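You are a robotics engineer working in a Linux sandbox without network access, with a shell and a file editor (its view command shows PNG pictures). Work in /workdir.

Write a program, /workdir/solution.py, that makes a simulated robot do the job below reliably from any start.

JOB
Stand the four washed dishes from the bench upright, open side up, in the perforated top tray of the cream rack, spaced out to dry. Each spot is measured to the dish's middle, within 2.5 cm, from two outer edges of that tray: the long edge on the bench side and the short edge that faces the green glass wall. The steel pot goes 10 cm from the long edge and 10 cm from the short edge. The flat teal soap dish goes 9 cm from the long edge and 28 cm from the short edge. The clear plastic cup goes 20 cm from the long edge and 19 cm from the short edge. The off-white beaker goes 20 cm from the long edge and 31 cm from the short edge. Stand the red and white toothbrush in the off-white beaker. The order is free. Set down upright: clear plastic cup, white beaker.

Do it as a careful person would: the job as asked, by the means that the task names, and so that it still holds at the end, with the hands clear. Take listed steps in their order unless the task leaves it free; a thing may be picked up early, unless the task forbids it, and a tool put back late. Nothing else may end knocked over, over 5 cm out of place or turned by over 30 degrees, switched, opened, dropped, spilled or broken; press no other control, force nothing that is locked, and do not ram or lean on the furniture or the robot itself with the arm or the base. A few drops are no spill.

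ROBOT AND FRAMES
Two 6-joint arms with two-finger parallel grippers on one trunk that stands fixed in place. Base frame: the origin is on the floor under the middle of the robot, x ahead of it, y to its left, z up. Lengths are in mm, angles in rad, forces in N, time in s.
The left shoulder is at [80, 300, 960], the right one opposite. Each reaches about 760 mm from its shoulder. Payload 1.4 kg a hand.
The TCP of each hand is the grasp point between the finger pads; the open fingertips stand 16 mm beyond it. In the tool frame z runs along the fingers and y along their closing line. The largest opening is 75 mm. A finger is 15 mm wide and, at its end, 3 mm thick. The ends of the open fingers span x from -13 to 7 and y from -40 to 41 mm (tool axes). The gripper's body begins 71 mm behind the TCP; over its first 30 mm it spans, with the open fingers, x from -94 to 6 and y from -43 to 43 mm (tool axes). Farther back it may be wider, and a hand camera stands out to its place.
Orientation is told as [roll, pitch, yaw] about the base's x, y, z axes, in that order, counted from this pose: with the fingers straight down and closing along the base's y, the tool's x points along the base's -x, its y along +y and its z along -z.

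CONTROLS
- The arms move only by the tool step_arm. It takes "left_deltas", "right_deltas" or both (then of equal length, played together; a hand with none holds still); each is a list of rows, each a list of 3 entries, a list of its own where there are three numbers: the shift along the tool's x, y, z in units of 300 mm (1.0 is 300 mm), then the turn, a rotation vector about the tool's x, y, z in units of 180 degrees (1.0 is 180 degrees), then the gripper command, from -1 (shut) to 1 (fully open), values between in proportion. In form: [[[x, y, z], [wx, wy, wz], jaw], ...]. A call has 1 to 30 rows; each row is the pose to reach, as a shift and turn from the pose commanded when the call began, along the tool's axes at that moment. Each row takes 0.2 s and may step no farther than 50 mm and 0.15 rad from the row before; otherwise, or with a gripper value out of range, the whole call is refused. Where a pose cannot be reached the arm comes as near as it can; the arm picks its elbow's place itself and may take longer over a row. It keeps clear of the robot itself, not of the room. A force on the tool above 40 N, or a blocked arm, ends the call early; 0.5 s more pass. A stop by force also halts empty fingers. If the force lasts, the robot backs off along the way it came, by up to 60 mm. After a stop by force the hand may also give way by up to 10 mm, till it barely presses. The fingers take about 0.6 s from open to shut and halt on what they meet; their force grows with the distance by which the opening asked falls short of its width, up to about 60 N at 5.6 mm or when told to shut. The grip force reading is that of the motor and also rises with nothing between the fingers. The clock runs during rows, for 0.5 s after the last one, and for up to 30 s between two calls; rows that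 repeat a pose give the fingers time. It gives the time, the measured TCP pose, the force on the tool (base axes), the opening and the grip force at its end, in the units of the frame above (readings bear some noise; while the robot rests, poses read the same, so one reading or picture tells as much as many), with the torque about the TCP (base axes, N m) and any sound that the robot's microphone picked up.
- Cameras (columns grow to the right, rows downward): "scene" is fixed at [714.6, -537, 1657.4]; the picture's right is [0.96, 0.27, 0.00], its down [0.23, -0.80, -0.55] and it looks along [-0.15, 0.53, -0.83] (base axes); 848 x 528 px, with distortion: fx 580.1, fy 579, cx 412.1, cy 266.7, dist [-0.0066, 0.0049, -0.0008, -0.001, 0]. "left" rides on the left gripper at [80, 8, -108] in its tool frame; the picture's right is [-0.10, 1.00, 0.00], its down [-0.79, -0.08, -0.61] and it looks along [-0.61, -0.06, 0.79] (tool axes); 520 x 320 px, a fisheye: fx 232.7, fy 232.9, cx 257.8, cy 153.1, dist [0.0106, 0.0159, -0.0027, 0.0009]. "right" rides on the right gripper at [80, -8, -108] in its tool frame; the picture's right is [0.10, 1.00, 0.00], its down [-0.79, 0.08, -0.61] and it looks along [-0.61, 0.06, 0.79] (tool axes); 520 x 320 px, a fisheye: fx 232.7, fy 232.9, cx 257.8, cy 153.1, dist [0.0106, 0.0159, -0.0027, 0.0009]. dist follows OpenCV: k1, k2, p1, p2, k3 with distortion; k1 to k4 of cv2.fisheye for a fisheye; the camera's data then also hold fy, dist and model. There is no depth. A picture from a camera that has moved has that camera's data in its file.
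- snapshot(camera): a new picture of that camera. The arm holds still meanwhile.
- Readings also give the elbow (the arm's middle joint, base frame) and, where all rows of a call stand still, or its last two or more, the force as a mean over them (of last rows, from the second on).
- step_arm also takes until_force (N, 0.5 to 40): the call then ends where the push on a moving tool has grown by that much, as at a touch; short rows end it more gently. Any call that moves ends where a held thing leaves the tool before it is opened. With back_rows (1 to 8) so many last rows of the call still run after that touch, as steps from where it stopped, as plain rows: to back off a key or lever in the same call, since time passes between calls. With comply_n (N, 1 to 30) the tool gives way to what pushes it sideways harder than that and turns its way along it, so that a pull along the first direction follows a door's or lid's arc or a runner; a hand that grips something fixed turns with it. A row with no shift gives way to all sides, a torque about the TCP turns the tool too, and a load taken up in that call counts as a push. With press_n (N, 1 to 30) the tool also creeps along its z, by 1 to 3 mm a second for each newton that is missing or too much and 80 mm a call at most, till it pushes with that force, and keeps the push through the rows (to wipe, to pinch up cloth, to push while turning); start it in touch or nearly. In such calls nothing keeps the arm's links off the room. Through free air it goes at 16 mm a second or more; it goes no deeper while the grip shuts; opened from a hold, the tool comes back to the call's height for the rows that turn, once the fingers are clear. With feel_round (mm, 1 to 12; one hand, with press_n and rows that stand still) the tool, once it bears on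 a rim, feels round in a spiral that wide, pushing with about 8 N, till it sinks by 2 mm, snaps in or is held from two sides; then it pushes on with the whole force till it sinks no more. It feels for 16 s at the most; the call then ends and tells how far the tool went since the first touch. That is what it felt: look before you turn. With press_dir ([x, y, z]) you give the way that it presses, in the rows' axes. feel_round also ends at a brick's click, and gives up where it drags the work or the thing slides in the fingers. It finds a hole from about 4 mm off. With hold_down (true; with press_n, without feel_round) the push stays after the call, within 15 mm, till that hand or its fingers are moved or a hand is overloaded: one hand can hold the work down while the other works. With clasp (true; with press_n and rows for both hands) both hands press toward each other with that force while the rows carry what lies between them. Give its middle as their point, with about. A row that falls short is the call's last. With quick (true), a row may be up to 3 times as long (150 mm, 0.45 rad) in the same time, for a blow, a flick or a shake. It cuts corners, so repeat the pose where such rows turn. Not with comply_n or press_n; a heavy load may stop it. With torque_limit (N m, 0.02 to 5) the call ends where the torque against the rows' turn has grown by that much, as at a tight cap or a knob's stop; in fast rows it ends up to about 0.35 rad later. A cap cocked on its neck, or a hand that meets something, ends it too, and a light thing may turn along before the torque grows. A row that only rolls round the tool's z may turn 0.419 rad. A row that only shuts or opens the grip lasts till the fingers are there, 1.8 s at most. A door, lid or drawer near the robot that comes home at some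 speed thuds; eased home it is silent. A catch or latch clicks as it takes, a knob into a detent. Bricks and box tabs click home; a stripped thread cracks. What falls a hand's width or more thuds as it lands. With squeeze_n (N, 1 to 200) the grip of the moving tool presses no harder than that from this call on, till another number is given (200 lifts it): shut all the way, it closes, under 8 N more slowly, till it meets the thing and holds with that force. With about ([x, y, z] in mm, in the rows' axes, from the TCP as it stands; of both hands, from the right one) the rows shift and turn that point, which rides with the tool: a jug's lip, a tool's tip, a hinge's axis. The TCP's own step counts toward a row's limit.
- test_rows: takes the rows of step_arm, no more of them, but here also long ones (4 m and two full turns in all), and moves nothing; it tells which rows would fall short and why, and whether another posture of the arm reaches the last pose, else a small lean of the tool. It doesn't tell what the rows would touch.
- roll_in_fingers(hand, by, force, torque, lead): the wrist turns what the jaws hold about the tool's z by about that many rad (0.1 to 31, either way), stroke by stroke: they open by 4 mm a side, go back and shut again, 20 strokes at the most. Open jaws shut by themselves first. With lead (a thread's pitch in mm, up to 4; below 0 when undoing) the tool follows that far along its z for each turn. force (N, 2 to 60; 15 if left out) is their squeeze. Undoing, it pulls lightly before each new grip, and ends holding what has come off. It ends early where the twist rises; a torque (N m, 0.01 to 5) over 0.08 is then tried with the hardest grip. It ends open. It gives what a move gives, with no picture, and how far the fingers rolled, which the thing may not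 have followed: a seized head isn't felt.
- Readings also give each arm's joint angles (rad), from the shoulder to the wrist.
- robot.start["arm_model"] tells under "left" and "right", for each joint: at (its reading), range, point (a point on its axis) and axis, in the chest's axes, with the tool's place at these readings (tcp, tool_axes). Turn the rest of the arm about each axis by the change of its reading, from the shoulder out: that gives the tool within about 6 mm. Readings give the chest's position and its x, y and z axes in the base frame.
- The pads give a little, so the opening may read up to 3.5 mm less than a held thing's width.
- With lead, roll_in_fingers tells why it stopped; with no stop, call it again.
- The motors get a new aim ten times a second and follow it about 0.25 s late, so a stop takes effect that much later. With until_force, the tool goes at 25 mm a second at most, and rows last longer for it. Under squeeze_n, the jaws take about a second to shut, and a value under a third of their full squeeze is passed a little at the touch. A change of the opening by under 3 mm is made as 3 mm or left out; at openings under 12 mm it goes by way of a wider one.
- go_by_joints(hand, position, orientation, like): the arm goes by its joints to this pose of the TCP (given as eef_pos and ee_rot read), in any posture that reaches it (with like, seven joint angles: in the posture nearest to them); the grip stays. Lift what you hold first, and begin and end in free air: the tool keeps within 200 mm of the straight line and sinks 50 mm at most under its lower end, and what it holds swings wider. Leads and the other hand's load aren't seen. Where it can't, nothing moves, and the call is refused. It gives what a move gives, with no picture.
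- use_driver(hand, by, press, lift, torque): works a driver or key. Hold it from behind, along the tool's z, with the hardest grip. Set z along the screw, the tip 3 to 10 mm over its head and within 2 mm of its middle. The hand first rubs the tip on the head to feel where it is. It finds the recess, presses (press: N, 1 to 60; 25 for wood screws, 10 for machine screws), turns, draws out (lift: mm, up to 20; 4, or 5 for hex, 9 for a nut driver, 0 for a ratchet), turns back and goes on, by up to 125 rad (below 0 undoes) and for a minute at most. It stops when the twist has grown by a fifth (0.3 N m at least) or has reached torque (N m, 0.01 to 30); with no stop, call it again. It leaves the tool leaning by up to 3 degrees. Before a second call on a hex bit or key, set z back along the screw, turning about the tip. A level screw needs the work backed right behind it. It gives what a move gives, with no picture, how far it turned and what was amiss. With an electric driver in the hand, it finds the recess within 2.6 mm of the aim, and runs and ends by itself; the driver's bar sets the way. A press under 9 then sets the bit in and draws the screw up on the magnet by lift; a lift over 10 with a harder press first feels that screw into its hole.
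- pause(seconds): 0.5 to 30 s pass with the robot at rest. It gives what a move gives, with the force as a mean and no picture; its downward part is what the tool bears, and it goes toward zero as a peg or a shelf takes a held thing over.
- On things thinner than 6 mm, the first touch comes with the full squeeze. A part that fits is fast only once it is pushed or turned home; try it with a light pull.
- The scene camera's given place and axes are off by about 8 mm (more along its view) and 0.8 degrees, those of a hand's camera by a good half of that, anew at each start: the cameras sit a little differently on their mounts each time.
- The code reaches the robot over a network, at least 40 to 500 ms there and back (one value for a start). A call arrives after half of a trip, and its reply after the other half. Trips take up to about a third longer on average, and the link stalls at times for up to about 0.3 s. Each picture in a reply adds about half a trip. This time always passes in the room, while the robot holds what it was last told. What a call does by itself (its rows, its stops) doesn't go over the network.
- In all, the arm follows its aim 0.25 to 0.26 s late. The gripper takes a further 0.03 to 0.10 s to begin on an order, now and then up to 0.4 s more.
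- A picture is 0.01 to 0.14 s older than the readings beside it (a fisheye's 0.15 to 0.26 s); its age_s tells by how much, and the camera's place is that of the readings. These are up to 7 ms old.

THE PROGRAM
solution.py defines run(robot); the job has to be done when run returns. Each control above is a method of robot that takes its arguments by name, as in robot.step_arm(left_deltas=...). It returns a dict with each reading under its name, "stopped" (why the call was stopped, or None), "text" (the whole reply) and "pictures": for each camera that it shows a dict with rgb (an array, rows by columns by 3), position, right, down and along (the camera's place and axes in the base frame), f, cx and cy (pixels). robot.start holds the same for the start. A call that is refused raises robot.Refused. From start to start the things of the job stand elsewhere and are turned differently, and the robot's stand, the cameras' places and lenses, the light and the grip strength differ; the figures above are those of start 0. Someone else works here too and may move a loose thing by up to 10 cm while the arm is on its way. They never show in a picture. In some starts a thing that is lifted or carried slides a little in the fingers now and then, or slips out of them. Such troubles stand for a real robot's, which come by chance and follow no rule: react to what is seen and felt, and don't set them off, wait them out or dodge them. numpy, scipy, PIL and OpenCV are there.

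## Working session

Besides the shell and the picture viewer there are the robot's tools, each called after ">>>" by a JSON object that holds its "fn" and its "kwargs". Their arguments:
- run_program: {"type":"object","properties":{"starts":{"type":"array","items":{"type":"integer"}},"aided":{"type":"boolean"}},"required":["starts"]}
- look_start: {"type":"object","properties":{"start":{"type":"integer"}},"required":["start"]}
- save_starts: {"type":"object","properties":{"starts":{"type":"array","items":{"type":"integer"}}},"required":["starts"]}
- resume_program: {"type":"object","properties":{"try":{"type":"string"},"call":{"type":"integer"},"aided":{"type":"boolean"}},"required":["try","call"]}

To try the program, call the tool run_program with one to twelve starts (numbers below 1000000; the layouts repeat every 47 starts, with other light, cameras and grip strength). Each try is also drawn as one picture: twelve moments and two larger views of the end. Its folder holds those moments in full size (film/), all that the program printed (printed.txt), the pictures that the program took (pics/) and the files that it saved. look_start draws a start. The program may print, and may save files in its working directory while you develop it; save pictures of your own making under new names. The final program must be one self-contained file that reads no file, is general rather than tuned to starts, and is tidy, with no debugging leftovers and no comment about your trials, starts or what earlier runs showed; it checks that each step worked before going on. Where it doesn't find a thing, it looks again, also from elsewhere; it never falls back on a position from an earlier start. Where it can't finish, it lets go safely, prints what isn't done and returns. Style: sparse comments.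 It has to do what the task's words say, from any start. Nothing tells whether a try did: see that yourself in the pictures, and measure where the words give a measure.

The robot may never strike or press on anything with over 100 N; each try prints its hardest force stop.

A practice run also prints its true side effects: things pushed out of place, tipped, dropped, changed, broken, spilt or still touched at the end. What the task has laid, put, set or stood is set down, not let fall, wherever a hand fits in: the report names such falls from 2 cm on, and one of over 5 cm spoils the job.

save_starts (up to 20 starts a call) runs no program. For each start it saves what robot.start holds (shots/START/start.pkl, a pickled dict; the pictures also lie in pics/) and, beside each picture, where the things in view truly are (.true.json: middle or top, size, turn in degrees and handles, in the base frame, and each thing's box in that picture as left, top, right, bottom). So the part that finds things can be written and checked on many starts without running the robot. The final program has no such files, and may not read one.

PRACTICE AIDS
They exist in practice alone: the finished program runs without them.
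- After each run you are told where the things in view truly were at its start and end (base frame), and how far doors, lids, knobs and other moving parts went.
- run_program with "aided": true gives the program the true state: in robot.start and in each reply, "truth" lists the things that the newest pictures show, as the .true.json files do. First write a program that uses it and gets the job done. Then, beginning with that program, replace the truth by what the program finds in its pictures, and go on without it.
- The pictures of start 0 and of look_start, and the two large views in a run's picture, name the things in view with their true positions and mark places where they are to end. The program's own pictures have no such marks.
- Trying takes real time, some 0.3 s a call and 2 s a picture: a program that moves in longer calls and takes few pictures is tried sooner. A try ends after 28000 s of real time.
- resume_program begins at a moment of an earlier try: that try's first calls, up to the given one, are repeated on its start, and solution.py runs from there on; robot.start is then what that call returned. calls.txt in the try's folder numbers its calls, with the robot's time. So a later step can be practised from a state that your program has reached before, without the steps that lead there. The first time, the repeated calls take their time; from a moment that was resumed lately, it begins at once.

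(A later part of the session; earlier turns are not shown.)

```bash
cd /workdir && ls && wc -l src/*.py && cat src/a_geometry.py src/b_camera.py src/c_things.py
```

```text
__pycache__
an1.pkl
an1.py
an2.py
an3.py
an4.py
an5.py
brushviews.pkl
build.py
cal.pkl
cams.pkl
dbg.py
dbg.txt
ed.py
far.pkl
geo.py
ik.py
kin.py
lat.py
lib.py
lib_old.py
logs.py
pics
res_cfg.py
resume.py
runs
sheet.py
shots
sights.pkl
solution.py
src
start0
strip.py
t_24.py
t_b1.py
t_b2.py
t_b3.py
t_b4.py
t_brushviews.py
t_cal.py
t_cal2.py
t_dims.py
t_dims2.py
t_dish.py
t_dish2.py
t_fake.py
t_far.py
t_find.py
t_fing.py
t_fing2.py
t_fr.py
t_fr2.py
t_id.py
t_id2.py
t_lie.py
t_lie2.py
t_moves.py
t_order.py
t_plan.py
t_pres.py
t_reach.py
t_reach2.py
t_reach3.py
t_reach4.py
t_s2.py
t_s3.py
t_s4.py
t_s5.py
t_search.py
t_sights.py
t_slide.py
t_surv.py
t_surv0.py
t_tip.py
t_tip2.py
t_tray.py
t_var.py
t_vp.py
v
verb.py
x_far.py
x_fric.py
  165 src/a_geometry.py
  199 src/b_camera.py
  147 src/c_things.py
  165 src/d_finding.py
  176 src/e_arm.py
   65 src/f_room.py
  173 src/g_grasps.py
   47 src/h_calibration.py
  324 src/i_job.py
 1461 total
"""Stand the washed dishes in the rack's top tray and the toothbrush in the beaker.

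The holes in the tray serve as a calibration target for the cameras and both arms. The things are found
by fitting their outlines to the pictures, and each grasp is chosen so that the hand is clear both where
it takes the thing and where it sets it down. Lengths are in mm; poses are 4x4 matrices in the base frame.
"""
import collections
import contextlib
import copy
import itertools

import cv2
import numpy as np
from scipy import ndimage
from scipy.optimize import least_squares
from scipy.spatial.transform import Rotation

X, Y, Z = range(3)
BENCH_Z, TRAY_Z, RIM_Z = 800.0, 820.0, 851.0
TRAY_HALF = np.array([133.0, 190.0])
BENCH_EDGE = 162.0
HOLE_PITCH = 10.5
HOLES = np.array([(i, j) for i in range(-9, 10) for j in range(-14, 15) if (i + j) % 2 == 0])


# ---------------------------------------------------------------- poses

def shift(*xyz):
    offset = np.stack(np.broadcast_arrays(*xyz), -1) if len(xyz) == 3 else np.asarray(xyz[0], float)
    pose = np.tile(np.eye(4), offset.shape[:-1] + (1, 1))
    pose[..., :3, 3] = offset
    return pose


def turn(axis, angle):
    angle = np.asarray(angle, float)
    i, j = (axis + 1) % 3, (axis + 2) % 3
    pose = np.tile(np.eye(4), angle.shape + (1, 1))
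    pose[..., i, i] = pose[..., j, j] = np.cos(angle)
    pose[..., j, i] = np.sin(angle)
    pose[..., i, j] = -np.sin(angle)
    return pose


def twist(vector):
    """The pose of a shift (first three entries) and a rotation vector (last three)."""
    pose = shift(vector[..., :3])
    pose[..., :3, :3] = Rotation.from_rotvec(vector[..., 3:]).as_matrix()
    return pose


def untwist(pose):
    return np.concatenate([pose[..., :3, 3], Rotation.from_matrix(pose[..., :3, :3]).as_rotvec()], -1)


def inverse(pose):
    back = np.tile(np.eye(4), pose.shape[:-2] + (1, 1))
    back[..., :3, :3] = np.swapaxes(pose[..., :3, :3], -1, -2)
    back[..., :3, 3] = -(back[..., :3, :3] @ pose[..., :3, 3:])[..., 0]
    return back


def apply(pose, points):
    return points @ np.swapaxes(pose[..., :3, :3], -1, -2) + pose[..., None, :3, 3]


def origin(pose):
    return pose[..., :3, 3]


def heading(pose):
    return np.arctan2(pose[..., 1, 0], pose[..., 0, 0])


def norm(vectors):
    return np.sqrt((vectors * vectors).sum(-1))


def ramp(value, low, high):
    return np.clip((value - low) / (high - low), 0, 1)


def grid(*axes):
    return np.stack(np.meshgrid(*axes, indexing="ij"), -1).reshape(-1, len(axes)).astype(float)


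# ---------------------------------------------------------------- arm model

UPPER_ARM, FOREARM, FOREARM_BEND = 264.0, np.hypot(245, 60), np.arctan2(60, 245)
FINGERS_DOWN = np.diag([-1.0, 1.0, -1.0, 1.0])
WRIST_TO_TOOL = turn(Y, np.pi / 2) @ shift(44, 0, 166.3)
JOINT_LOW = np.array([-2.3, -1.45, 0.42, -1.46, -1.44, -1.98])
JOINT_HIGH = np.array([2.3, 1.95, 2.95, 1.46, 1.44, 1.98])
OPEN = 75.0
TIP = 16.5


def link_frames(side, q):
    """Shoulder, elbow, forearm's end, wrist and tool for joints (swing, shoulder, elbow, pitch, yaw, roll)."""
    shoulder = shift(60, 300 * side, 960) @ turn(Z, q[..., 0]) @ shift(20, 0, 0) @ turn(Y, q[..., 1])
    elbow = shoulder @ shift(0, 0, UPPER_ARM) @ turn(Y, q[..., 2] - np.pi / 2)
    end = elbow @ shift(245, 0, 60) @ turn(Y, q[..., 3])
    wrist = end @ shift(74, 0, 0) @ turn(Z, q[..., 4]) @ turn(X, q[..., 5])
    return shoulder, elbow, end, wrist, wrist @ WRIST_TO_TOOL


def forward(side, q):
    return link_frames(side, q)[-1]


def solve_joints(side, tool):
    """Joints for a tool pose; out of reach the elbow comes out nearly straight, which is past its limit."""
    wrist = tool @ inverse(WRIST_TO_TOOL)
    x, y, z = np.moveaxis(origin(wrist) - [60, 300 * side, 960], -1, 0)
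    swing = np.arctan2(y, x)
    axes = turn(Z, -swing) @ wrist
    pitch = np.arctan2(-axes[..., 2, 0], axes[..., 0, 0])
    out, up = np.hypot(x, y) - 20 - 74 * np.cos(pitch), z + 74 * np.sin(pitch)
    bend = np.arccos(np.clip((out ** 2 + up ** 2 - UPPER_ARM ** 2 - FOREARM ** 2) / (2 * UPPER_ARM * FOREARM), -1, 0.993))
    shoulder = np.arctan2(out, up) - np.arctan2(FOREARM * np.sin(bend), UPPER_ARM + FOREARM * np.cos(bend))
    elbow = bend + FOREARM_BEND
    return np.stack([swing, shoulder, elbow, pitch - shoulder - elbow + np.pi / 2,
                     np.arcsin(np.clip(axes[..., 1, 0], -1, 1)), np.arctan2(-axes[..., 1, 2], axes[..., 1, 1])], -1)


def finger_balls():
    """Balls (x, y, z, radius) that fill one wedge-shaped finger, y counted from its pad."""
    balls = []
    for z in (15, 12, 8, 3, -3, -10, -18, -27, -37, -48):
        radius = np.interp(z, [-50, -10, TIP], [13.5, 3.0, 1.5])
        pad = np.interp(z, [-55, -10], [3, 0])
        back = np.interp(z, [-48, -42, TIP], [-94, -63, -7])
        count = int((7 - back) / max(2.2 * radius, 6)) + 1
        balls += [(x, pad + radius, z, radius) for x in np.linspace(7 - radius, back + radius, count)]
    return np.array(balls)


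FINGER = finger_balls()
PALM = np.array([(x, y, -74, 14) for x in (-81, -56, -32, -8) for y in (-32, 0, 32)]
                + [(-44, 0, -102, 30), (-44, 0, -135, 30), (-44, 0, -166, 34), (-82, 0, -95, 18)], float)


def hand_balls(side, gap, camera=True):
    finger = FINGER + [0, gap / 2, 0, 0]
    stalk = [(x, 5 * side, -122, 7) for x in (0, 16, 32, 48, 64)] + [(84, 8 * side, -121, 17)]
    return np.vstack([finger, finger * [1, -1, 1, 1], PALM] + ([stalk] if camera else []))


LINK_BALLS = [np.array(balls, float) for balls in (
    [(0, 0, z, 42) for z in (0, 55, 110, 165, 220, 264)],
    [(x, 0, min(x, 60), 38) for x in (45, 95, 145, 195)],
    [(0, 0, 0, 42), (74, 0, 55, 42)])]


def placed(pose, balls):
    radii = np.broadcast_to(balls[:, 3:], pose.shape[:-2] + (len(balls), 1))
    return np.concatenate([apply(pose, balls[:, :3]), radii], -1)


def arm_balls(side, q, gap, upper_arm=False):
    frames = link_frames(side, q)
    parts = [placed(frame, balls) for frame, balls in zip(frames, LINK_BALLS)][0 if upper_arm else 1:]
    return np.concatenate(parts + [placed(frames[-1], hand_balls(side, gap))], -2)


# ---------------------------------------------------------------- pictures

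WALLS = np.vstack([grid(np.linspace(-132, 132, 34), [-189, 189], np.arange(-9, 27, 7), [5]),
                   grid([-132, 132], np.linspace(-189, 189, 48), np.arange(-9, 27, 7), [5])])


class View:
    """A picture with its camera. Channels: log brightness, warmth and greenness."""

    def __init__(self, picture):
        self.pose = shift(picture["position"])
        axes = np.array([picture["right"], picture["down"], picture["along"]], float).T
        self.pose[:3, :3] = Rotation.from_matrix(axes).as_matrix()
        self.focal = np.array([picture["f"], picture.get("fy", picture["f"])])
        self.centre = np.array([picture["cx"], picture["cy"]])
        self.dist = np.array(picture["dist"], float)
        self.fisheye = picture["model"] == "fisheye"
        red, green, blue = np.moveaxis(np.log(picture["rgb"].astype(np.float32) + 12), -1, 0)
        self.channels = np.dstack([(red + green + blue) / 3, red - blue, green - (red + blue) / 2])
        self.edge_maps, self.changed = {}, 1
        self.clear = np.zeros(red.shape, np.uint8)
        self.clear[2:-2, 2:-2] = 1
        if self.fisheye:
            rows, columns = np.indices(red.shape)
            self.clear[np.hypot(columns - self.centre[0], rows - self.centre[1]) > 1.08 * self.focal[0]] = 0

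    def at(self, pose):
        view = copy.copy(self)
        view.pose = pose
        return view

    def project(self, points):
        local = (points - origin(self.pose)) @ self.pose[:3, :3]
        x, y, z = np.moveaxis(local, -1, 0)
        if self.fisheye:
            off_axis = np.hypot(x, y) + 1e-9
            angle = np.minimum(np.arctan2(off_axis, z), 1.6)
            scale = angle * np.polyval([*self.dist[::-1], 1], angle * angle) / off_axis
            return np.stack([x * scale, y * scale], -1) * self.focal + self.centre
        k1, k2, p1, p2, k3 = self.dist
        x, y = (np.clip(value / np.maximum(z, 1), -1.5, 1.5) for value in (x, y))
        r2 = x * x + y * y
        scale = np.polyval([k3, k2, k1, 1], r2)
        return np.stack([x * scale + 2 * p1 * x * y + p2 * (r2 + 2 * x * x),
                         y * scale + 2 * p2 * x * y + p1 * (r2 + 2 * y * y)], -1) * self.focal + self.centre

    def sample(self, image, pixels):
        flat = pixels.reshape(-1, pixels.shape[-2], 2).astype(np.float32)
        values = cv2.remap(image, flat, None, cv2.INTER_LINEAR)
        return values.reshape(pixels.shape[:-1] + image.shape[2:])

    def edges(self, blur, shading):
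        """Gradients across and down the picture, scaled so that every clear edge peaks near one."""
        if (blur, shading) not in self.edge_maps:
            smooth = cv2.GaussianBlur(self.channels, (0, 0), blur) * np.float32([shading, 2.5, 2])
            across, down = (cv2.Sobel(smooth, -1, *order, scale=1 / 8) for order in ((1, 0), (0, 1)))
            window = np.ones((2 * round(2 * blur) + 1,) * 2, np.uint8)
            scale = cv2.dilate(np.sqrt((across ** 2 + down ** 2).sum(-1)), window)[..., None] + 0.022 / blur
            self.edge_maps[blur, shading] = across / scale, down / scale
        return self.edge_maps[blur, shading]

    def compare(self, earlier):
        """Mark where the picture differs from an earlier one of the same camera."""
        change = cv2.GaussianBlur(self.channels - earlier.channels, (0, 0), 1.0)
        change = norm((change - np.median(change, (0, 1))) * np.float32([1, 2.5, 2]))
        self.changed = np.maximum(ramp(cv2.dilate(change, np.ones((3, 3), np.uint8)), 0.06, 0.12), 1 - earlier.clear)

    def sees(self, points):
        return self.sample(self.clear, self.project(points)) > 0

    def hide(self, balls, margin=2.0):
        """Leave out the part of the picture that these balls cover."""
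        self.clear = self.clear.copy()
        local = apply(inverse(self.pose), balls[:, :3])
        size = self.focal[0] * (1.25 * balls[:, 3] + margin) / (norm(local) if self.fisheye else local[:, Z])
        for pixel, radius, depth in zip(self.project(balls[:, :3]), size, local[:, Z]):
            if depth > 20:
                cv2.circle(self.clear, tuple(np.round(pixel).astype(int).tolist()), int(radius + 1), 0, -1)
        return self

    def hide_thing(self, thing, pose):
        self.clear = self.clear.copy()
        outline = cv2.convexHull(self.project(apply(pose, thing.balls[:, :3])).round().astype(np.int32))
        cv2.fillConvexPoly(self.clear, outline, 0)
        cv2.polylines(self.clear, [outline], True, 0, 7)
        return self

    def facing(self, target, tray, things):
        """A copy without the tray's walls and the things that stand in front of this point."""
        view, eye = self.at(self.pose), origin(self.pose)
        walls = placed(tray, WALLS)
        view.hide(walls[norm(walls[:, :3] - eye) < norm(target - eye) - 10], 0.5)
        for thing, pose in things.items():
            if norm(apply(pose, thing.anchor[None])[0] - eye) < norm(target - eye):
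                view.hide_thing(thing, pose)
        return view


# ---------------------------------------------------------------- the tray as a calibration target

def dark_spots(view, tray, reach):
    """Centres, in the plane of the tray's floor, of the round dark spots within reach of its middle."""
    steps = np.arange(-reach, reach + 1.0)
    pixels = view.project(apply(tray, grid(steps, steps, [0]))).reshape(len(steps), len(steps), 2)
    plane = view.sample(view.channels[..., 0] - 0.3 * view.channels[..., 1], pixels)
    fine = cv2.GaussianBlur(plane, (0, 0), 2.3)
    depth = cv2.GaussianBlur(plane, (0, 0), 5) - fine
    xx, yy, xy = (cv2.Sobel(fine, -1, *order) for order in ((0, 2), (2, 0), (1, 1)))
    is_round = np.hypot(xx - yy, 2 * xy) < 0.55 * (xx + yy)
    peaks = (depth == ndimage.maximum_filter(depth, 9)) & (depth > 0.015) & is_round
    i, j = np.nonzero((peaks & (view.sample(view.clear, pixels) > 0))[1:-1, 1:-1]) + np.ones((2, 1), int)

    def vertex(before, after):
        return (before - after) / (2 * (before + after - 2 * depth[i, j]) - 1e-9)

    return np.stack([steps[i] + vertex(depth[i - 1, j], depth[i + 1, j]),
                     steps[j] + vertex(depth[i, j - 1], depth[i, j + 1]), 0 * i], -1)


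def nearest_holes(spots):
    diagonal = np.round(spots[:, :2] @ [[1, 1], [1, -1]] / (2 * HOLE_PITCH))
    holes = diagonal @ [[1, 1], [1, -1]]
    return holes, norm(spots[:, :2] - holes * HOLE_PITCH)


def on_floor(holes):
    return np.c_[holes * HOLE_PITCH, np.zeros(len(holes))]


def register(view, tray):
    """The camera's pose in the tray's frame and the number of holes that speak for it, or None."""
    spots = dark_spots(view, tray, 235)
    if len(spots) < 40:
        return None
    apart = norm(spots[:, None] - spots)
    in_lattice = (abs(apart - 1.41 * HOLE_PITCH) < 2.8).sum(1) >= 4
    seed = np.argmax((apart[:, in_lattice] < 45).sum(1) * in_lattice - 0.04 * norm(spots))
    given = view.at(inverse(tray) @ view.pose)
    pixels, rays = given.project(spots), spots - origin(given.pose)
    start = shift(on_floor(nearest_holes(spots)[0])[seed] - spots[seed]) @ given.pose
    rays = rays @ start[:3, :3]

    def pairs(change):
        pose = start @ twist(change)
        down = rays @ pose[:3, :3].T
        return nearest_holes(origin(pose) - down * (pose[Z, 3] / down[:, Z:]))

    spread = np.array([8, 8, 12, 0.015, 0.015, 0.015]) * (4 if view.fisheye else 1)
    change = np.zeros(6)
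    for radius in (25, 35, 50, 70, 100, 150, 500, 500):
        holes, miss = pairs(change)
        used = (apart[seed] < radius) & (miss < (4 if radius < 60 else 2.5))
        if used.sum() < 4:
            return None
        change = least_squares(
            lambda c: np.r_[2 * (view.at(start @ twist(c)).project(on_floor(holes[used])) - pixels[used]).ravel(),
                            c / spread], change, loss="soft_l1", x_scale=spread).x
    holes, miss = pairs(change)
    found = {tuple(hole) for hole in holes[miss < 2].astype(int)}

    def support(step):
        """The lattice repeats, so its outermost rows have to tell which hole is which."""
        pose = shift(*step * HOLE_PITCH, 0) @ start @ twist(change)
        floor = on_floor(HOLES)
        at_rim = floor + (origin(pose) - floor) * (RIM_Z - TRAY_Z) / pose[Z, 3]
        visible = view.at(pose).sees(floor) & (abs(at_rim[:, :2]) < TRAY_HALF - 8).all(1)
        hit = np.array([tuple(hole) in found for hole in HOLES - step])
        return hit.sum() - 0.6 * (visible & ~hit).sum(), pose

    steps = [np.array(step) for step in itertools.product(range(-5, 6), repeat=2) if sum(step) % 2 == 0]
    votes, pose = max(map(support, steps), key=lambda result: result[0])
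    return (pose, votes) if votes > 60 else None


def find_tray(view):
    """The tray's pose: its x points across the long edge to the bench, its y away from the green wall."""
    area = shift(430, 0, TRAY_Z)
    spots = dark_spots(view, area, 430)[:, :2]
    links = spots[:, None] - spots
    neighbours = abs(norm(links) - 1.41 * HOLE_PITCH) < 1.3
    inner = neighbours.sum(1) >= 4
    if inner.sum() < 20:
        return None
    links = links[inner][neighbours[inner]]
    yaw = np.angle(-np.exp(4j * np.arctan2(links[:, 1], links[:, 0])).sum()) / 4
    middle = area @ shift(*np.median(spots[inner], 0), 0)
    fits = []
    for quarter in (-1, 0, 1):
        guess = middle @ turn(Z, yaw + quarter * np.pi / 2)
        fit = register(view, guess) if guess[:2, X] @ origin(guess)[:2] > 0 else None
        if fit:
            fits.append(fit)
    if not fits:
        return None
    seen = view.pose @ inverse(max(fits, key=lambda fit: fit[1])[0])
    ray = origin(seen) - origin(view.pose)
    return shift(origin(seen) + ray * (TRAY_Z - seen[Z, 3]) / ray[Z]) @ turn(Z, heading(seen))


# ---------------------------------------------------------------- the things

RUN = 4


class Tub:
    """An open vessel. Its plan is a rectangle (half sides: core) grown by a radius; its origin is under its middle."""

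    shading = 1.0

    def __init__(self, name, height, top, foot, lip, spot, tint, squeeze, core=(0, 0), tinted=(0.3, 0.7)):
        self.name, self.height, self.top, self.foot, self.lip = name, height, top, foot, lip
        self.spot, self.tint, self.squeeze, self.core = spot, tint, squeeze, np.array(core, float)
        self.is_round = not any(core)
        self.flare = np.arctan2(top - foot, height)
        self.anchor = np.array([0, 0, height / 2])
        self.size = top + norm(self.core)
        self.body = np.vstack([self.ring(12, share * self.radius(z), z)[0] for share in tinted
                               for z in (0.3 * height, 0.75 * height)])
        shell = [self.ring(24, self.radius(z) - 3, z)[0] for z in np.linspace(3, height - 3, 2 + int(height > 30))]
        self.balls = np.c_[np.vstack(shell), np.full(24 * len(shell), 3.0)]
        self.rests = turn(Z, np.radians([0] if self.is_round else np.arange(0, 180, 9)))
        on_its_side = shift(-height / 2, 0, foot) @ turn(Y, np.pi / 2 - self.flare)
        self.tipped = turn(Z, np.radians(np.arange(0, 360, 12))) @ on_its_side if height > self.size else []

    def radius(self, z):
        return self.foot + (self.top - self.foot) * np.clip(z / self.height, 0, 1)

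    def ring(self, count, radius, z):
        """Points round the vessel and the outward directions there."""
        angle = (np.arange(count) + 0.5) * 2 * np.pi / count
        far = np.stack([np.cos(angle), np.sin(angle)], -1) * (self.core + self.top) * 1.1
        core = np.clip(far, -self.core, self.core)
        outward = (far - core) / norm(far - core)[:, None]
        return np.c_[core + radius * outward, np.full(count, z)], np.c_[outward, np.zeros(count)]

    def outline(self, eye):
        """Runs of points on the edges seen from the eye, and their directions, in the vessel's frame."""
        rim, outward = (part.reshape(-1, RUN, 3) for part in self.ring(64, self.top, self.height))
        foot = self.ring(64, self.foot, 1.0)[0].reshape(-1, RUN, 3)
        facing = ((eye - rim) * (outward - [0, 0, np.tan(self.flare)])).sum((1, 2)) > 0
        along = np.cross([0, 0, 1], outward)
        if not self.is_round:
            near = ((eye - rim) * outward).sum((1, 2)) > 0
            outer = np.where(near[:, None, None], rim - [0, 0, 4], rim - [0, 0, 1.5])
            return np.vstack([outer, rim - self.lip * outward - [0, 0, 1]]), np.vstack([along, along])
        into, under = eye[Z] > self.height, eye[Z] < 0
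        points = [(rim - into * facing[:, None, None] * self.lip * outward)[facing | into], foot[facing | under]]
        directions = [along[facing | into], along[facing | under]]
        grazing = self.foot + eye[Z] * np.tan(self.flare)
        if norm(eye[:2]) > 1.05 * abs(grazing):
            for sign in (-1, 1):
                angle = np.arctan2(eye[Y], eye[X]) + sign * np.arccos(grazing / norm(eye[:2]))
                z = np.linspace(0.1, 0.92, 3 * RUN) * self.height
                side = np.stack([self.radius(z) * np.cos(angle), self.radius(z) * np.sin(angle), z], -1)
                points.append(side.reshape(-1, RUN, 3))
                directions.append(np.gradient(side, axis=0).reshape(-1, RUN, 3))
        return np.vstack(points), np.vstack(directions)

    def distance(self, points, hollow=False):
        beside = norm(np.maximum(abs(points[..., :2]) - self.core, 0)) - self.radius(points[..., Z])
        if hollow:
            beside = np.where(points[..., Z] > 3, abs(beside + self.lip / 2) - self.lip / 2, beside)
        above = abs(points[..., Z] - self.height / 2) - self.height / 2
        return np.hypot(np.maximum(beside, 0), np.maximum(above, 0)) + np.minimum(np.maximum(beside, above), 0)


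class Brush:
    """The toothbrush lying along x, head at -x; its origin is under its middle."""

    name, is_round, height, size, shading, squeeze = "toothbrush", False, 10.0, 88.0, 0.4, 25
    axis_z = 4.7
    anchor = np.array([14.5, 0, axis_z])
    head = grid(np.linspace(-83, -63, 6), [2], [axis_z])
    body = np.vstack([grid(np.linspace(0, 29, 8), [0], [axis_z]), head])
    balls = np.c_[grid(np.linspace(-82, 83, 16), [0], [axis_z]), np.full(16, axis_z)]
    rests, tipped = turn(Z, np.radians(np.arange(0, 360, 4))) @ shift(-anchor[X], 0, 0), []

    @staticmethod
    def tint(light, warm, green):
        return ramp(warm, 0.03, 0.15) * ramp(-green, 0.04, 0.14)

    def outline(self, eye):
        across = np.array([0, self.axis_z - eye[Z], eye[Y]])
        across /= norm(across)
        points, directions = [], []
        for start, end, aside, radius in ((-84, -62, 4, 7), (-55, -8, 0, 3), (0, 13, 0, 4.7), (17, 30, 0, 4.7), (38, 82, 0, 4.5)):
            for sign in (-1, 1):
                points.append(grid(np.linspace(start, end, RUN), [aside], [self.axis_z]) + sign * radius * across)
                directions.append(np.tile([1.0, 0, 0], (RUN, 1)))
        for x in (-87, -59, -3, 32, 87):
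            points.append([x, 0, self.axis_z] + np.linspace(-2.5, 2.5, RUN)[:, None] * across)
            directions.append(np.tile(across, (RUN, 1)))
        return np.array(points), np.array(directions)

    def distance(self, points, hollow=False):
        return norm(np.maximum(abs(points - [0, 0, self.axis_z]) - [82, 0, 0], 0)) - 6


class Clutter:
    """Stands for whatever may be on the bench or in the tray without having been seen."""

    size = 50.0

    def distance(self, points):
        return points[..., Z] - 2 * self.size


class Fingers:
    """The open fingers as the hand's own camera sees them, in the tool's frame."""

    shading = 1.0
    corners = np.array([(-55, 3.7, -34.5), (-34, 1.9, -12), (-7, 0.7, TIP), (7, 0.3, TIP), (7, 2.2, TIP),
                        (7, 7.3, -13.5), (7, 18.8, -40.5), (7, 22.6, -50.5)]) + [0, OPEN / 2, 0]

    def outline(self, eye):
        points = self.corners[:-1, None] + np.linspace(0.15, 0.85, RUN)[:, None] * np.diff(self.corners, axis=0)[:, None]
        points = np.vstack([points, points * [1, -1, 1]])
        directions = np.gradient(points, axis=1)
        return points, directions / norm(directions)[..., None]


def dark_steel(light, warm, green):
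    return ramp(-light, 0.25, 0.55) * ramp(warm, -0.03, 0.01) * ramp(-warm, -0.28, -0.18) * ramp(-green, -0.08, -0.04)


def teal(light, warm, green):
    return ramp(-warm, 0.1, 0.18) * ramp(green, 0.02, 0.05) * ramp(warm, -0.55, -0.42)


def faint_blue(light, warm, green):
    return ramp(-warm, 0.015, 0.045) * ramp(warm, -0.18, -0.12)


def off_white(light, warm, green):
    return ramp(warm, 0.03, 0.08) * ramp(-warm, -0.35, -0.25) * ramp(green, -0.02, 0.01)


POT = Tub("steel pot", 51.5, 68, 64, 1.5, (100, 100), dark_steel, squeeze=50, tinted=(0.92, 0.97))
DISH = Tub("soap dish", 17, 30, 24, 5, (90, 280), teal, squeeze=25, core=(12.7, 31.8))
CUP = Tub("clear cup", 70.5, 30.5, 22.3, 0.5, (200, 190), faint_blue, squeeze=7)
BEAKER = Tub("beaker", 84.5, 29, 26.3, 1.5, (200, 310), off_white, squeeze=15)
BRUSH = Brush()
THINGS = (DISH, CUP, BEAKER, BRUSH, POT)
UNSEEN = {Clutter(): shift(0, 0, BENCH_Z)}
```

```bash
cd /workdir && cat src/d_finding.py src/e_arm.py
```

```text
# ---------------------------------------------------------------- finding things

COARSE, FINE = 2.0, 0.9
Fit = collections.namedtuple("Fit", "pose quality seen evidence")
BENCH_CELLS = shift(grid(np.arange(BENCH_EDGE, 540, 4), np.arange(-450, 560, 4), [BENCH_Z - TRAY_Z]))
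TRAY_CELLS = shift(grid(np.arange(-120, 121, 4), np.arange(-176, 177, 4), [0]))


def edge_fit(view, thing, trials, blur):
    """For trial poses near the first: the summed support of the outline's runs, and how many are in view."""
    pose = trials[0]
    points, directions = thing.outline(origin(inverse(pose) @ view.pose))
    flat = points.reshape(-1, 3)
    along = view.project(apply(pose, flat + 0.3 * directions.reshape(-1, 3))) - view.project(apply(pose, flat))
    along = (along / (norm(along)[:, None] + 1e-9)).astype(np.float32)
    pixels = view.project(apply(trials, flat))
    across, down = (view.sample(image, pixels) for image in view.edges(blur, thing.shading))
    runs = (len(trials), -1, RUN, 3)
    normal = norm((across * along[:, 1:] - down * along[:, :1]).reshape(runs).mean(2))
    tangent = norm((across * along[:, :1] + down * along[:, 1:]).reshape(runs)).mean(2)
    seen = view.sample(view.clear, pixels).reshape(runs[:3]).min(2)
    return (np.maximum(normal - 0.5 * tangent, 0) * seen).sum(1), seen.sum(1)


def tint_map(view, thing, cells):
    """How far each pixel has the thing's colour, judged against the colour of the ground at these cells."""
    smooth = cv2.GaussianBlur(view.channels, (0, 0), 1.0)
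    pixels = view.project(origin(cells))[view.sees(origin(cells))]
    ground = np.median(view.sample(smooth, pixels), 0) if len(pixels) > 200 else np.median(smooth, (0, 1))
    return thing.tint(*np.moveaxis(smooth - ground, -1, 0)).astype(np.float32)


def tint_fit(view, tint, points, trials):
    pixels = view.project(apply(trials, points))
    seen = view.sample(view.clear, pixels)
    return (view.sample(tint, pixels) * seen).sum(1) / (0.2 * seen.sum(1) + 0.8 * len(points))


def fit(views, thing, pose, spread, tint=None, pivot=None, firmness=0.25):
    """The pose near the given one whose outline fits best. Spread: shifts and turns about the pivot frame.

    Quality is the outline's mean support (0 to 1), seen the number of its runs in view.
    """
    spread = np.asarray(spread, float)
    free = np.flatnonzero(spread)
    if pivot is None:
        pivot = shift(apply(pose, thing.anchor[None])[0])
    inner = inverse(pivot) @ pose

    def poses(samples):
        changes = np.zeros((len(samples), 6))
        changes[:, free] = samples * spread[free]
        return pivot @ twist(changes) @ inner

    def support(trials, blur):
        total, seen = sum(np.array(edge_fit(view, thing, trials, blur)) for view in views)
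        return (total + 0.3) / (seen + 2), seen, total - 0.15 * seen

    random = np.random.default_rng(0)
    samples = np.vstack([np.zeros(len(free)), random.normal(size=(600 * len(free), len(free)))])
    for step in range(5 + 2 * len(free)):
        trials = poses(samples)
        merit = support(trials, COARSE if step < 1 + len(free) // 2 else FINE)[2] - firmness * (samples ** 2).sum(1)
        if tint is not None:
            merit += 6 * tint_fit(views[0], tint, thing.body, trials)
        elite = samples[np.argsort(-merit)[:10 * len(free)]]
        a, b, c = elite[(random.random((3, 70 * len(free))) ** 2 * len(elite)).astype(int)]
        samples = np.vstack([elite, a + 0.5 * (b - c) * random.random((len(a), 1))
                             + 0.2 * 0.7 ** step * random.normal(size=a.shape)])
    final = poses(samples[:1])
    return Fit(final[0], *(value[0] for value in support(final, FINE)))


def upright(pose):
    return pose[Z, Z] > 0.9


def on_ground(thing, pose, spread, rise=0):
    """The spread for fitting a thing that rests on something level."""
    return spread, spread, rise, 0, 0, 0 if thing.is_round and upright(pose) else spread / 70


def rate(view, thing, tint, guess):
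    """Merit and pose of the best fit near a guess, judged by outline and colour."""
    found = fit([view], thing, guess, on_ground(thing, guess, 3), tint)
    return found.quality * np.sqrt(tint_fit(view, tint, thing.body, found.pose[None])[0]), found.pose


def search(view, thing, tint, cells, rests):
    """The best few of what rate gives for the thing in these resting poses, anywhere on these cells."""
    probes = thing.anchor[None] if thing is BRUSH else thing.body
    colour = tint_fit(view, tint, probes - thing.anchor * [1, 1, 0], cells)
    cells = cells[colour > (0.4 if thing is DISH else 0.18)]
    tiles = np.floor(origin(cells)[:, :2] / 60) @ [1, 100]
    rough = []
    for tile, rest in itertools.product(np.unique(tiles), rests):
        trials = cells[tiles == tile] @ rest
        trials = np.roll(trials, len(trials) // 2, 0)
        total, seen = edge_fit(view, thing, trials, COARSE)
        merit = (total + 0.3) / (seen + 4) * np.sqrt(tint_fit(view, tint, thing.body, trials))
        rough.append((merit.max(), trials[merit.argmax()]))
    results = []
    for _, guess in sorted(rough, key=lambda result: -result[0]):
        if len(results) < 3 and all(norm(origin(guess) - origin(pose)) > 12 for _, pose in results):
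            results.append(rate(view, thing, tint, guess))
    return results


def over_tray(pose, tray):
    return (abs(origin(inverse(tray) @ pose)[:2]) < TRAY_HALF).all()


def settled(thing, pose, tray):
    """The pose, moved up or down till the thing rests on the bench or the tray."""
    lowest = (apply(pose, thing.balls[:, :3])[:, Z] - thing.balls[:, 3]).min()
    return shift(0, 0, (TRAY_Z if over_tray(pose, tray) else BENCH_Z) - lowest) @ pose


def end_for_end(tub, pose, tray):
    """The pose of a tub that lies in the same place, but with its mouth the other way."""
    middle = shift(apply(pose, tub.anchor[None])[0])
    return settled(tub, middle @ turn(Z, np.pi) @ inverse(middle) @ pose, tray)


def ground_tint(view, thing, tray, in_tray):
    """The thing's colour map for the bench, or for the tray, which was empty at first."""
    tint = tint_map(view, thing, tray @ BENCH_CELLS)
    return np.maximum(tint, tint_map(view, thing, tray @ TRAY_CELLS)) * view.changed if in_tray else tint


def sightings(view, thing, tray, tipped):
    """Merits and poses for the thing on the bench or in the tray, if asked also on its side."""
    results = []
    for cells in (BENCH_CELLS, TRAY_CELLS):
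        tint = ground_tint(view, thing, tray, cells is TRAY_CELLS)
        results += search(view, thing, tint, tray @ cells, thing.rests)
        if tipped and len(thing.tipped):
            paled = tint if view.fisheye else np.maximum(tint, 0.7 * view.changed) * view.changed
            results += [(0.9 * merit, pose) for merit, pose in search(view, thing, paled, tray @ cells, thing.tipped)]
    return results


def brush_in(beaker, yaw, lean, spin):
    """The toothbrush with its handle's end on the beaker's bottom."""
    return (beaker @ turn(Z, yaw) @ shift(-42 * np.tan(lean), 0, 5) @ turn(Y, np.pi / 2 + lean) @ turn(X, spin)
            @ shift(-87, 0, -BRUSH.axis_z))


def standing_brush(view, tint, beaker):
    """Merit and pose of the toothbrush leaning in the beaker, found by its red head."""
    trials = brush_in(beaker, *grid(np.radians(np.arange(0, 360, 4)), np.radians([20, 23, 26, 28]), [0]).T)
    merit = tint_fit(view, tint, BRUSH.head, trials) + 0.2 * tint_fit(view, tint, BRUSH.body, trials)
    return 0.6 * merit.max(), trials[merit.argmax()]


def unchanged(before, after, points):
    """The share of the earlier picture's edges round these points that are still there; 1 if they are hidden."""
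    region = np.zeros_like(before.clear)
    cv2.fillConvexPoly(region, cv2.convexHull(before.project(points).round().astype(np.int32)), 1)
    region = (cv2.dilate(region, np.ones((5, 5), np.uint8)) & before.clear & after.clear) > 0
    old, new = (np.stack(view.edges(1.4, 0.4))[:, region] for view in (before, after))
    weight = (old ** 2).sum((0, 2))
    return ((weight * (old * new).sum((0, 2))).sum() + 2) / ((weight ** 2).sum() + 2)


# ---------------------------------------------------------------- moving an arm

class Setback(Exception):
    """A step did not work out; the job goes on from a fresh look."""


class Moved(Setback):
    """A thing is no longer where it was."""


PADS = np.array([[-5.0, -40, -12], [-5, 40, -12]])
FRICTION = np.radians([0.14, 0.2, 0.25, 0.22, 0.2, 0.2])
FRICTION_PER_TORQUE = np.radians([0, 0.05, 0.03, 0.05, 0, 0])


def gravity_torques(side, q):
    frames = link_frames(side, q)
    out = np.stack([np.cos(q[..., 0]), np.sin(q[..., 0]), 0 * q[..., 0]], -1)
    shoulder, elbow, end, _, hand = ((origin(frame) * out).sum(-1) / 100
                                     for frame in frames[:-1] + (frames[-1] @ shift(-40, 0, -110),))
    return np.stack([0 * hand, 1.2 * elbow + 0.9 * end + hand - 3.1 * shoulder, 0.9 * end + hand - 1.9 * elbow,
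                     hand - end, 0 * hand, 0 * hand], -1)


def joint_errors(side, q, errors):
    """How far the true joints lie from their readings: six offsets, and three joints that flex under gravity."""
    return errors[:6] + np.r_[0, errors[6:9], 0, 0] * gravity_torques(side, q)


class Arm:
    """One arm, moved in true joint angles. Its commands lead the aim by the joints' friction and by their sag."""

    def __init__(self, robot, name, side):
        self.robot, self.name, self.side = robot, name, side
        self.reading = robot.start
        self.errors = np.zeros(15)
        view = View(robot.start["pictures"][name])
        self.given_mount = inverse(self.read_pose()) @ view.pose
        fingers = fit([view.at(self.given_mount)], Fingers(), np.eye(4), (3, 3, 6, 0.006, 0.006, 0.006),
                      pivot=self.given_mount, firmness=0.08).pose
        self.pads_in_view = apply(inverse(self.given_mount) @ fingers, PADS)
        self.opening, self.load = OPEN, None
        self.lead, self.sag = np.zeros(6), np.zeros(6)
        self.command = self.read_aim = solve_joints(side, self.read_pose())

    def read_pose(self):
        pose = shift(self.reading[self.name + "_eef_pos"])
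        pose[:3, :3] = Rotation.from_euler("xyz", self.reading[self.name + "_ee_rot"]).as_matrix()
        return pose @ FINGERS_DOWN

    def true_joints(self, read):
        return read + joint_errors(self.side, read, self.errors)

    def read_joints(self, true):
        return true - joint_errors(self.side, true, self.errors)

    @property
    def aim(self):
        return self.true_joints(self.read_aim)

    @property
    def joints(self):
        return self.true_joints(solve_joints(self.side, self.read_pose()))

    @property
    def tool(self):
        return forward(self.side, self.joints)

    @property
    def miss(self):
        return origin(self.tool) - origin(forward(self.side, self.aim))

    @property
    def mount(self):
        return self.given_mount @ twist(self.errors[9:])

    @property
    def gap(self):
        return self.reading[self.name + "_finger_gap"]

    def margin(self, q):
        """The angle left to the nearest joint limit."""
        read = self.read_joints(q)
        return np.minimum(read - JOINT_LOW, JOINT_HIGH - read).min(-1)

    def friction(self):
        return FRICTION + FRICTION_PER_TORQUE * abs(gravity_torques(self.side, self.read_aim))

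    def joint_miss(self):
        """The turn of the joints that makes up for the miss, damped for when the arm is nearly straight."""
        back, weights = inverse(self.tool), np.repeat([1, 200], 3)
        slopes = untwist(back @ forward(self.side, self.joints + 1e-3 * np.eye(6))) * weights / 1e-3
        wanted = untwist(back @ forward(self.side, self.aim)) * weights
        return np.linalg.solve(slopes @ slopes.T + 45 ** 2 * np.eye(6), slopes @ wanted)

    def look(self):
        view = View(self.robot.snapshot(camera=self.name)["pictures"][self.name])
        view.joints = solve_joints(self.side, view.pose @ inverse(self.given_mount))
        view.tool = forward(self.side, self.true_joints(view.joints))
        view.pose = view.tool @ self.mount
        return view.hide(placed(view.tool, hand_balls(self.side, self.gap, camera=False)), 0.5)

    def send(self, commands, openings, **options):
        for first in range(0, len(commands), 30):
            part = commands[first:first + 30]
            steps = untwist(inverse(forward(self.side, self.command)) @ forward(self.side, part))
            rows = [[(step[:3] / 300).tolist(), (step[3:] / np.pi).tolist(), float(2 * opening / OPEN - 1)]
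                    for step, opening in zip(steps, openings[first:])]
            try:
                self.reading = self.robot.step_arm(**{self.name + "_deltas": rows}, **options)
            except self.robot.Refused as refusal:
                self.stay()
                raise Setback(f"a move of the {self.name} arm was refused: {refusal}")
            self.command = part[-1]
            expected = forward(self.side, self.command - self.lead - self.sag)
            if self.reading["stopped"] or norm(origin(self.read_pose()) - origin(expected)) > 40:
                self.stay()
                self.command = self.read_aim
                if "left the tool" in (self.reading["stopped"] or ""):
                    self.load = None
                raise Setback(f"the {self.name} arm was stopped: {self.reading['stopped'] or 'it fell short'}")

    def stay(self):
        """Take the place where the tool has got to as the aim."""
        self.read_aim = solve_joints(self.side, self.read_pose())

    def follow(self, path, pace=36.0, correct=True):
        """Go through these joint angles by at most pace mm a row, making up for the last miss unless in touch."""
        if correct:
            if self.miss[Z] > 13:
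                self.stay()
                raise Setback(f"the {self.name} arm is held up by something")
            error = self.joint_miss()
            lead = np.clip(self.lead + error, -self.friction(), self.friction())
            self.lead, self.sag = lead, np.clip(self.sag + self.lead + error - lead, -0.06, 0.06)
        commands = [self.command]
        for aim in np.clip(self.read_joints(np.array(path)), JOINT_LOW - 0.04, JOINT_HIGH + 0.04):
            change, self.read_aim = aim - self.read_aim, aim
            self.lead = np.clip(self.lead + 2 * change, -self.friction(), self.friction())
            commands.append(np.clip(aim + self.lead + self.sag, JOINT_LOW - 0.06, JOINT_HIGH + 0.06))
        poses = forward(self.side, np.array(commands))
        steps = untwist(inverse(poses[:-1]) @ poses[1:])
        effort = np.r_[0, np.cumsum(np.maximum(norm(steps[:, :3]), 280 * norm(steps[:, 3:])) / pace + 1e-6)]
        marks = np.linspace(0, effort[-1], int(effort[-1]) + 2)[1:]
        self.send(np.stack([np.interp(marks, effort, column) for column in np.transpose(commands)], -1),
                  np.full(len(marks), self.opening))

    def settle(self, tolerance=2.0):
        for _ in range(3):
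            if norm(self.miss) > tolerance:
                self.follow([self.aim], 5)

    def glide(self, tool, pace=12.0, correct=True):
        """Move the tool to this pose on a straight line."""
        start = forward(self.side, self.aim)
        path = solve_joints(self.side, start @ twist(np.linspace(0, 1, 9)[1:, None] * untwist(inverse(start) @ tool)))
        if self.margin(path).min() < -0.2 or norm(origin(forward(self.side, path[-1])) - origin(tool)) > 8:
            raise Setback(f"the {self.name} arm cannot reach that far")
        self.follow(path, pace, correct)

    def touch_down(self, tool, beyond):
        """Come down to this pose, and up to so much lower, until the tool is held up."""
        self.glide(shift(0, 0, 7) @ tool, 8)
        self.settle()
        for depth in np.arange(0, beyond + 0.1, 3.5):
            self.glide(shift(0, 0, -depth) @ tool, 4, correct=False)
            if self.miss[Z] > 3.5:
                break
        self.stay()
        self.follow([self.aim], correct=False)

    def grip(self, opening, rows=1, **options):
        self.opening = opening
        self.send(np.tile(self.command, (rows, 1)), np.linspace(min(self.gap, OPEN), opening, rows + 1)[1:], **options)
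```

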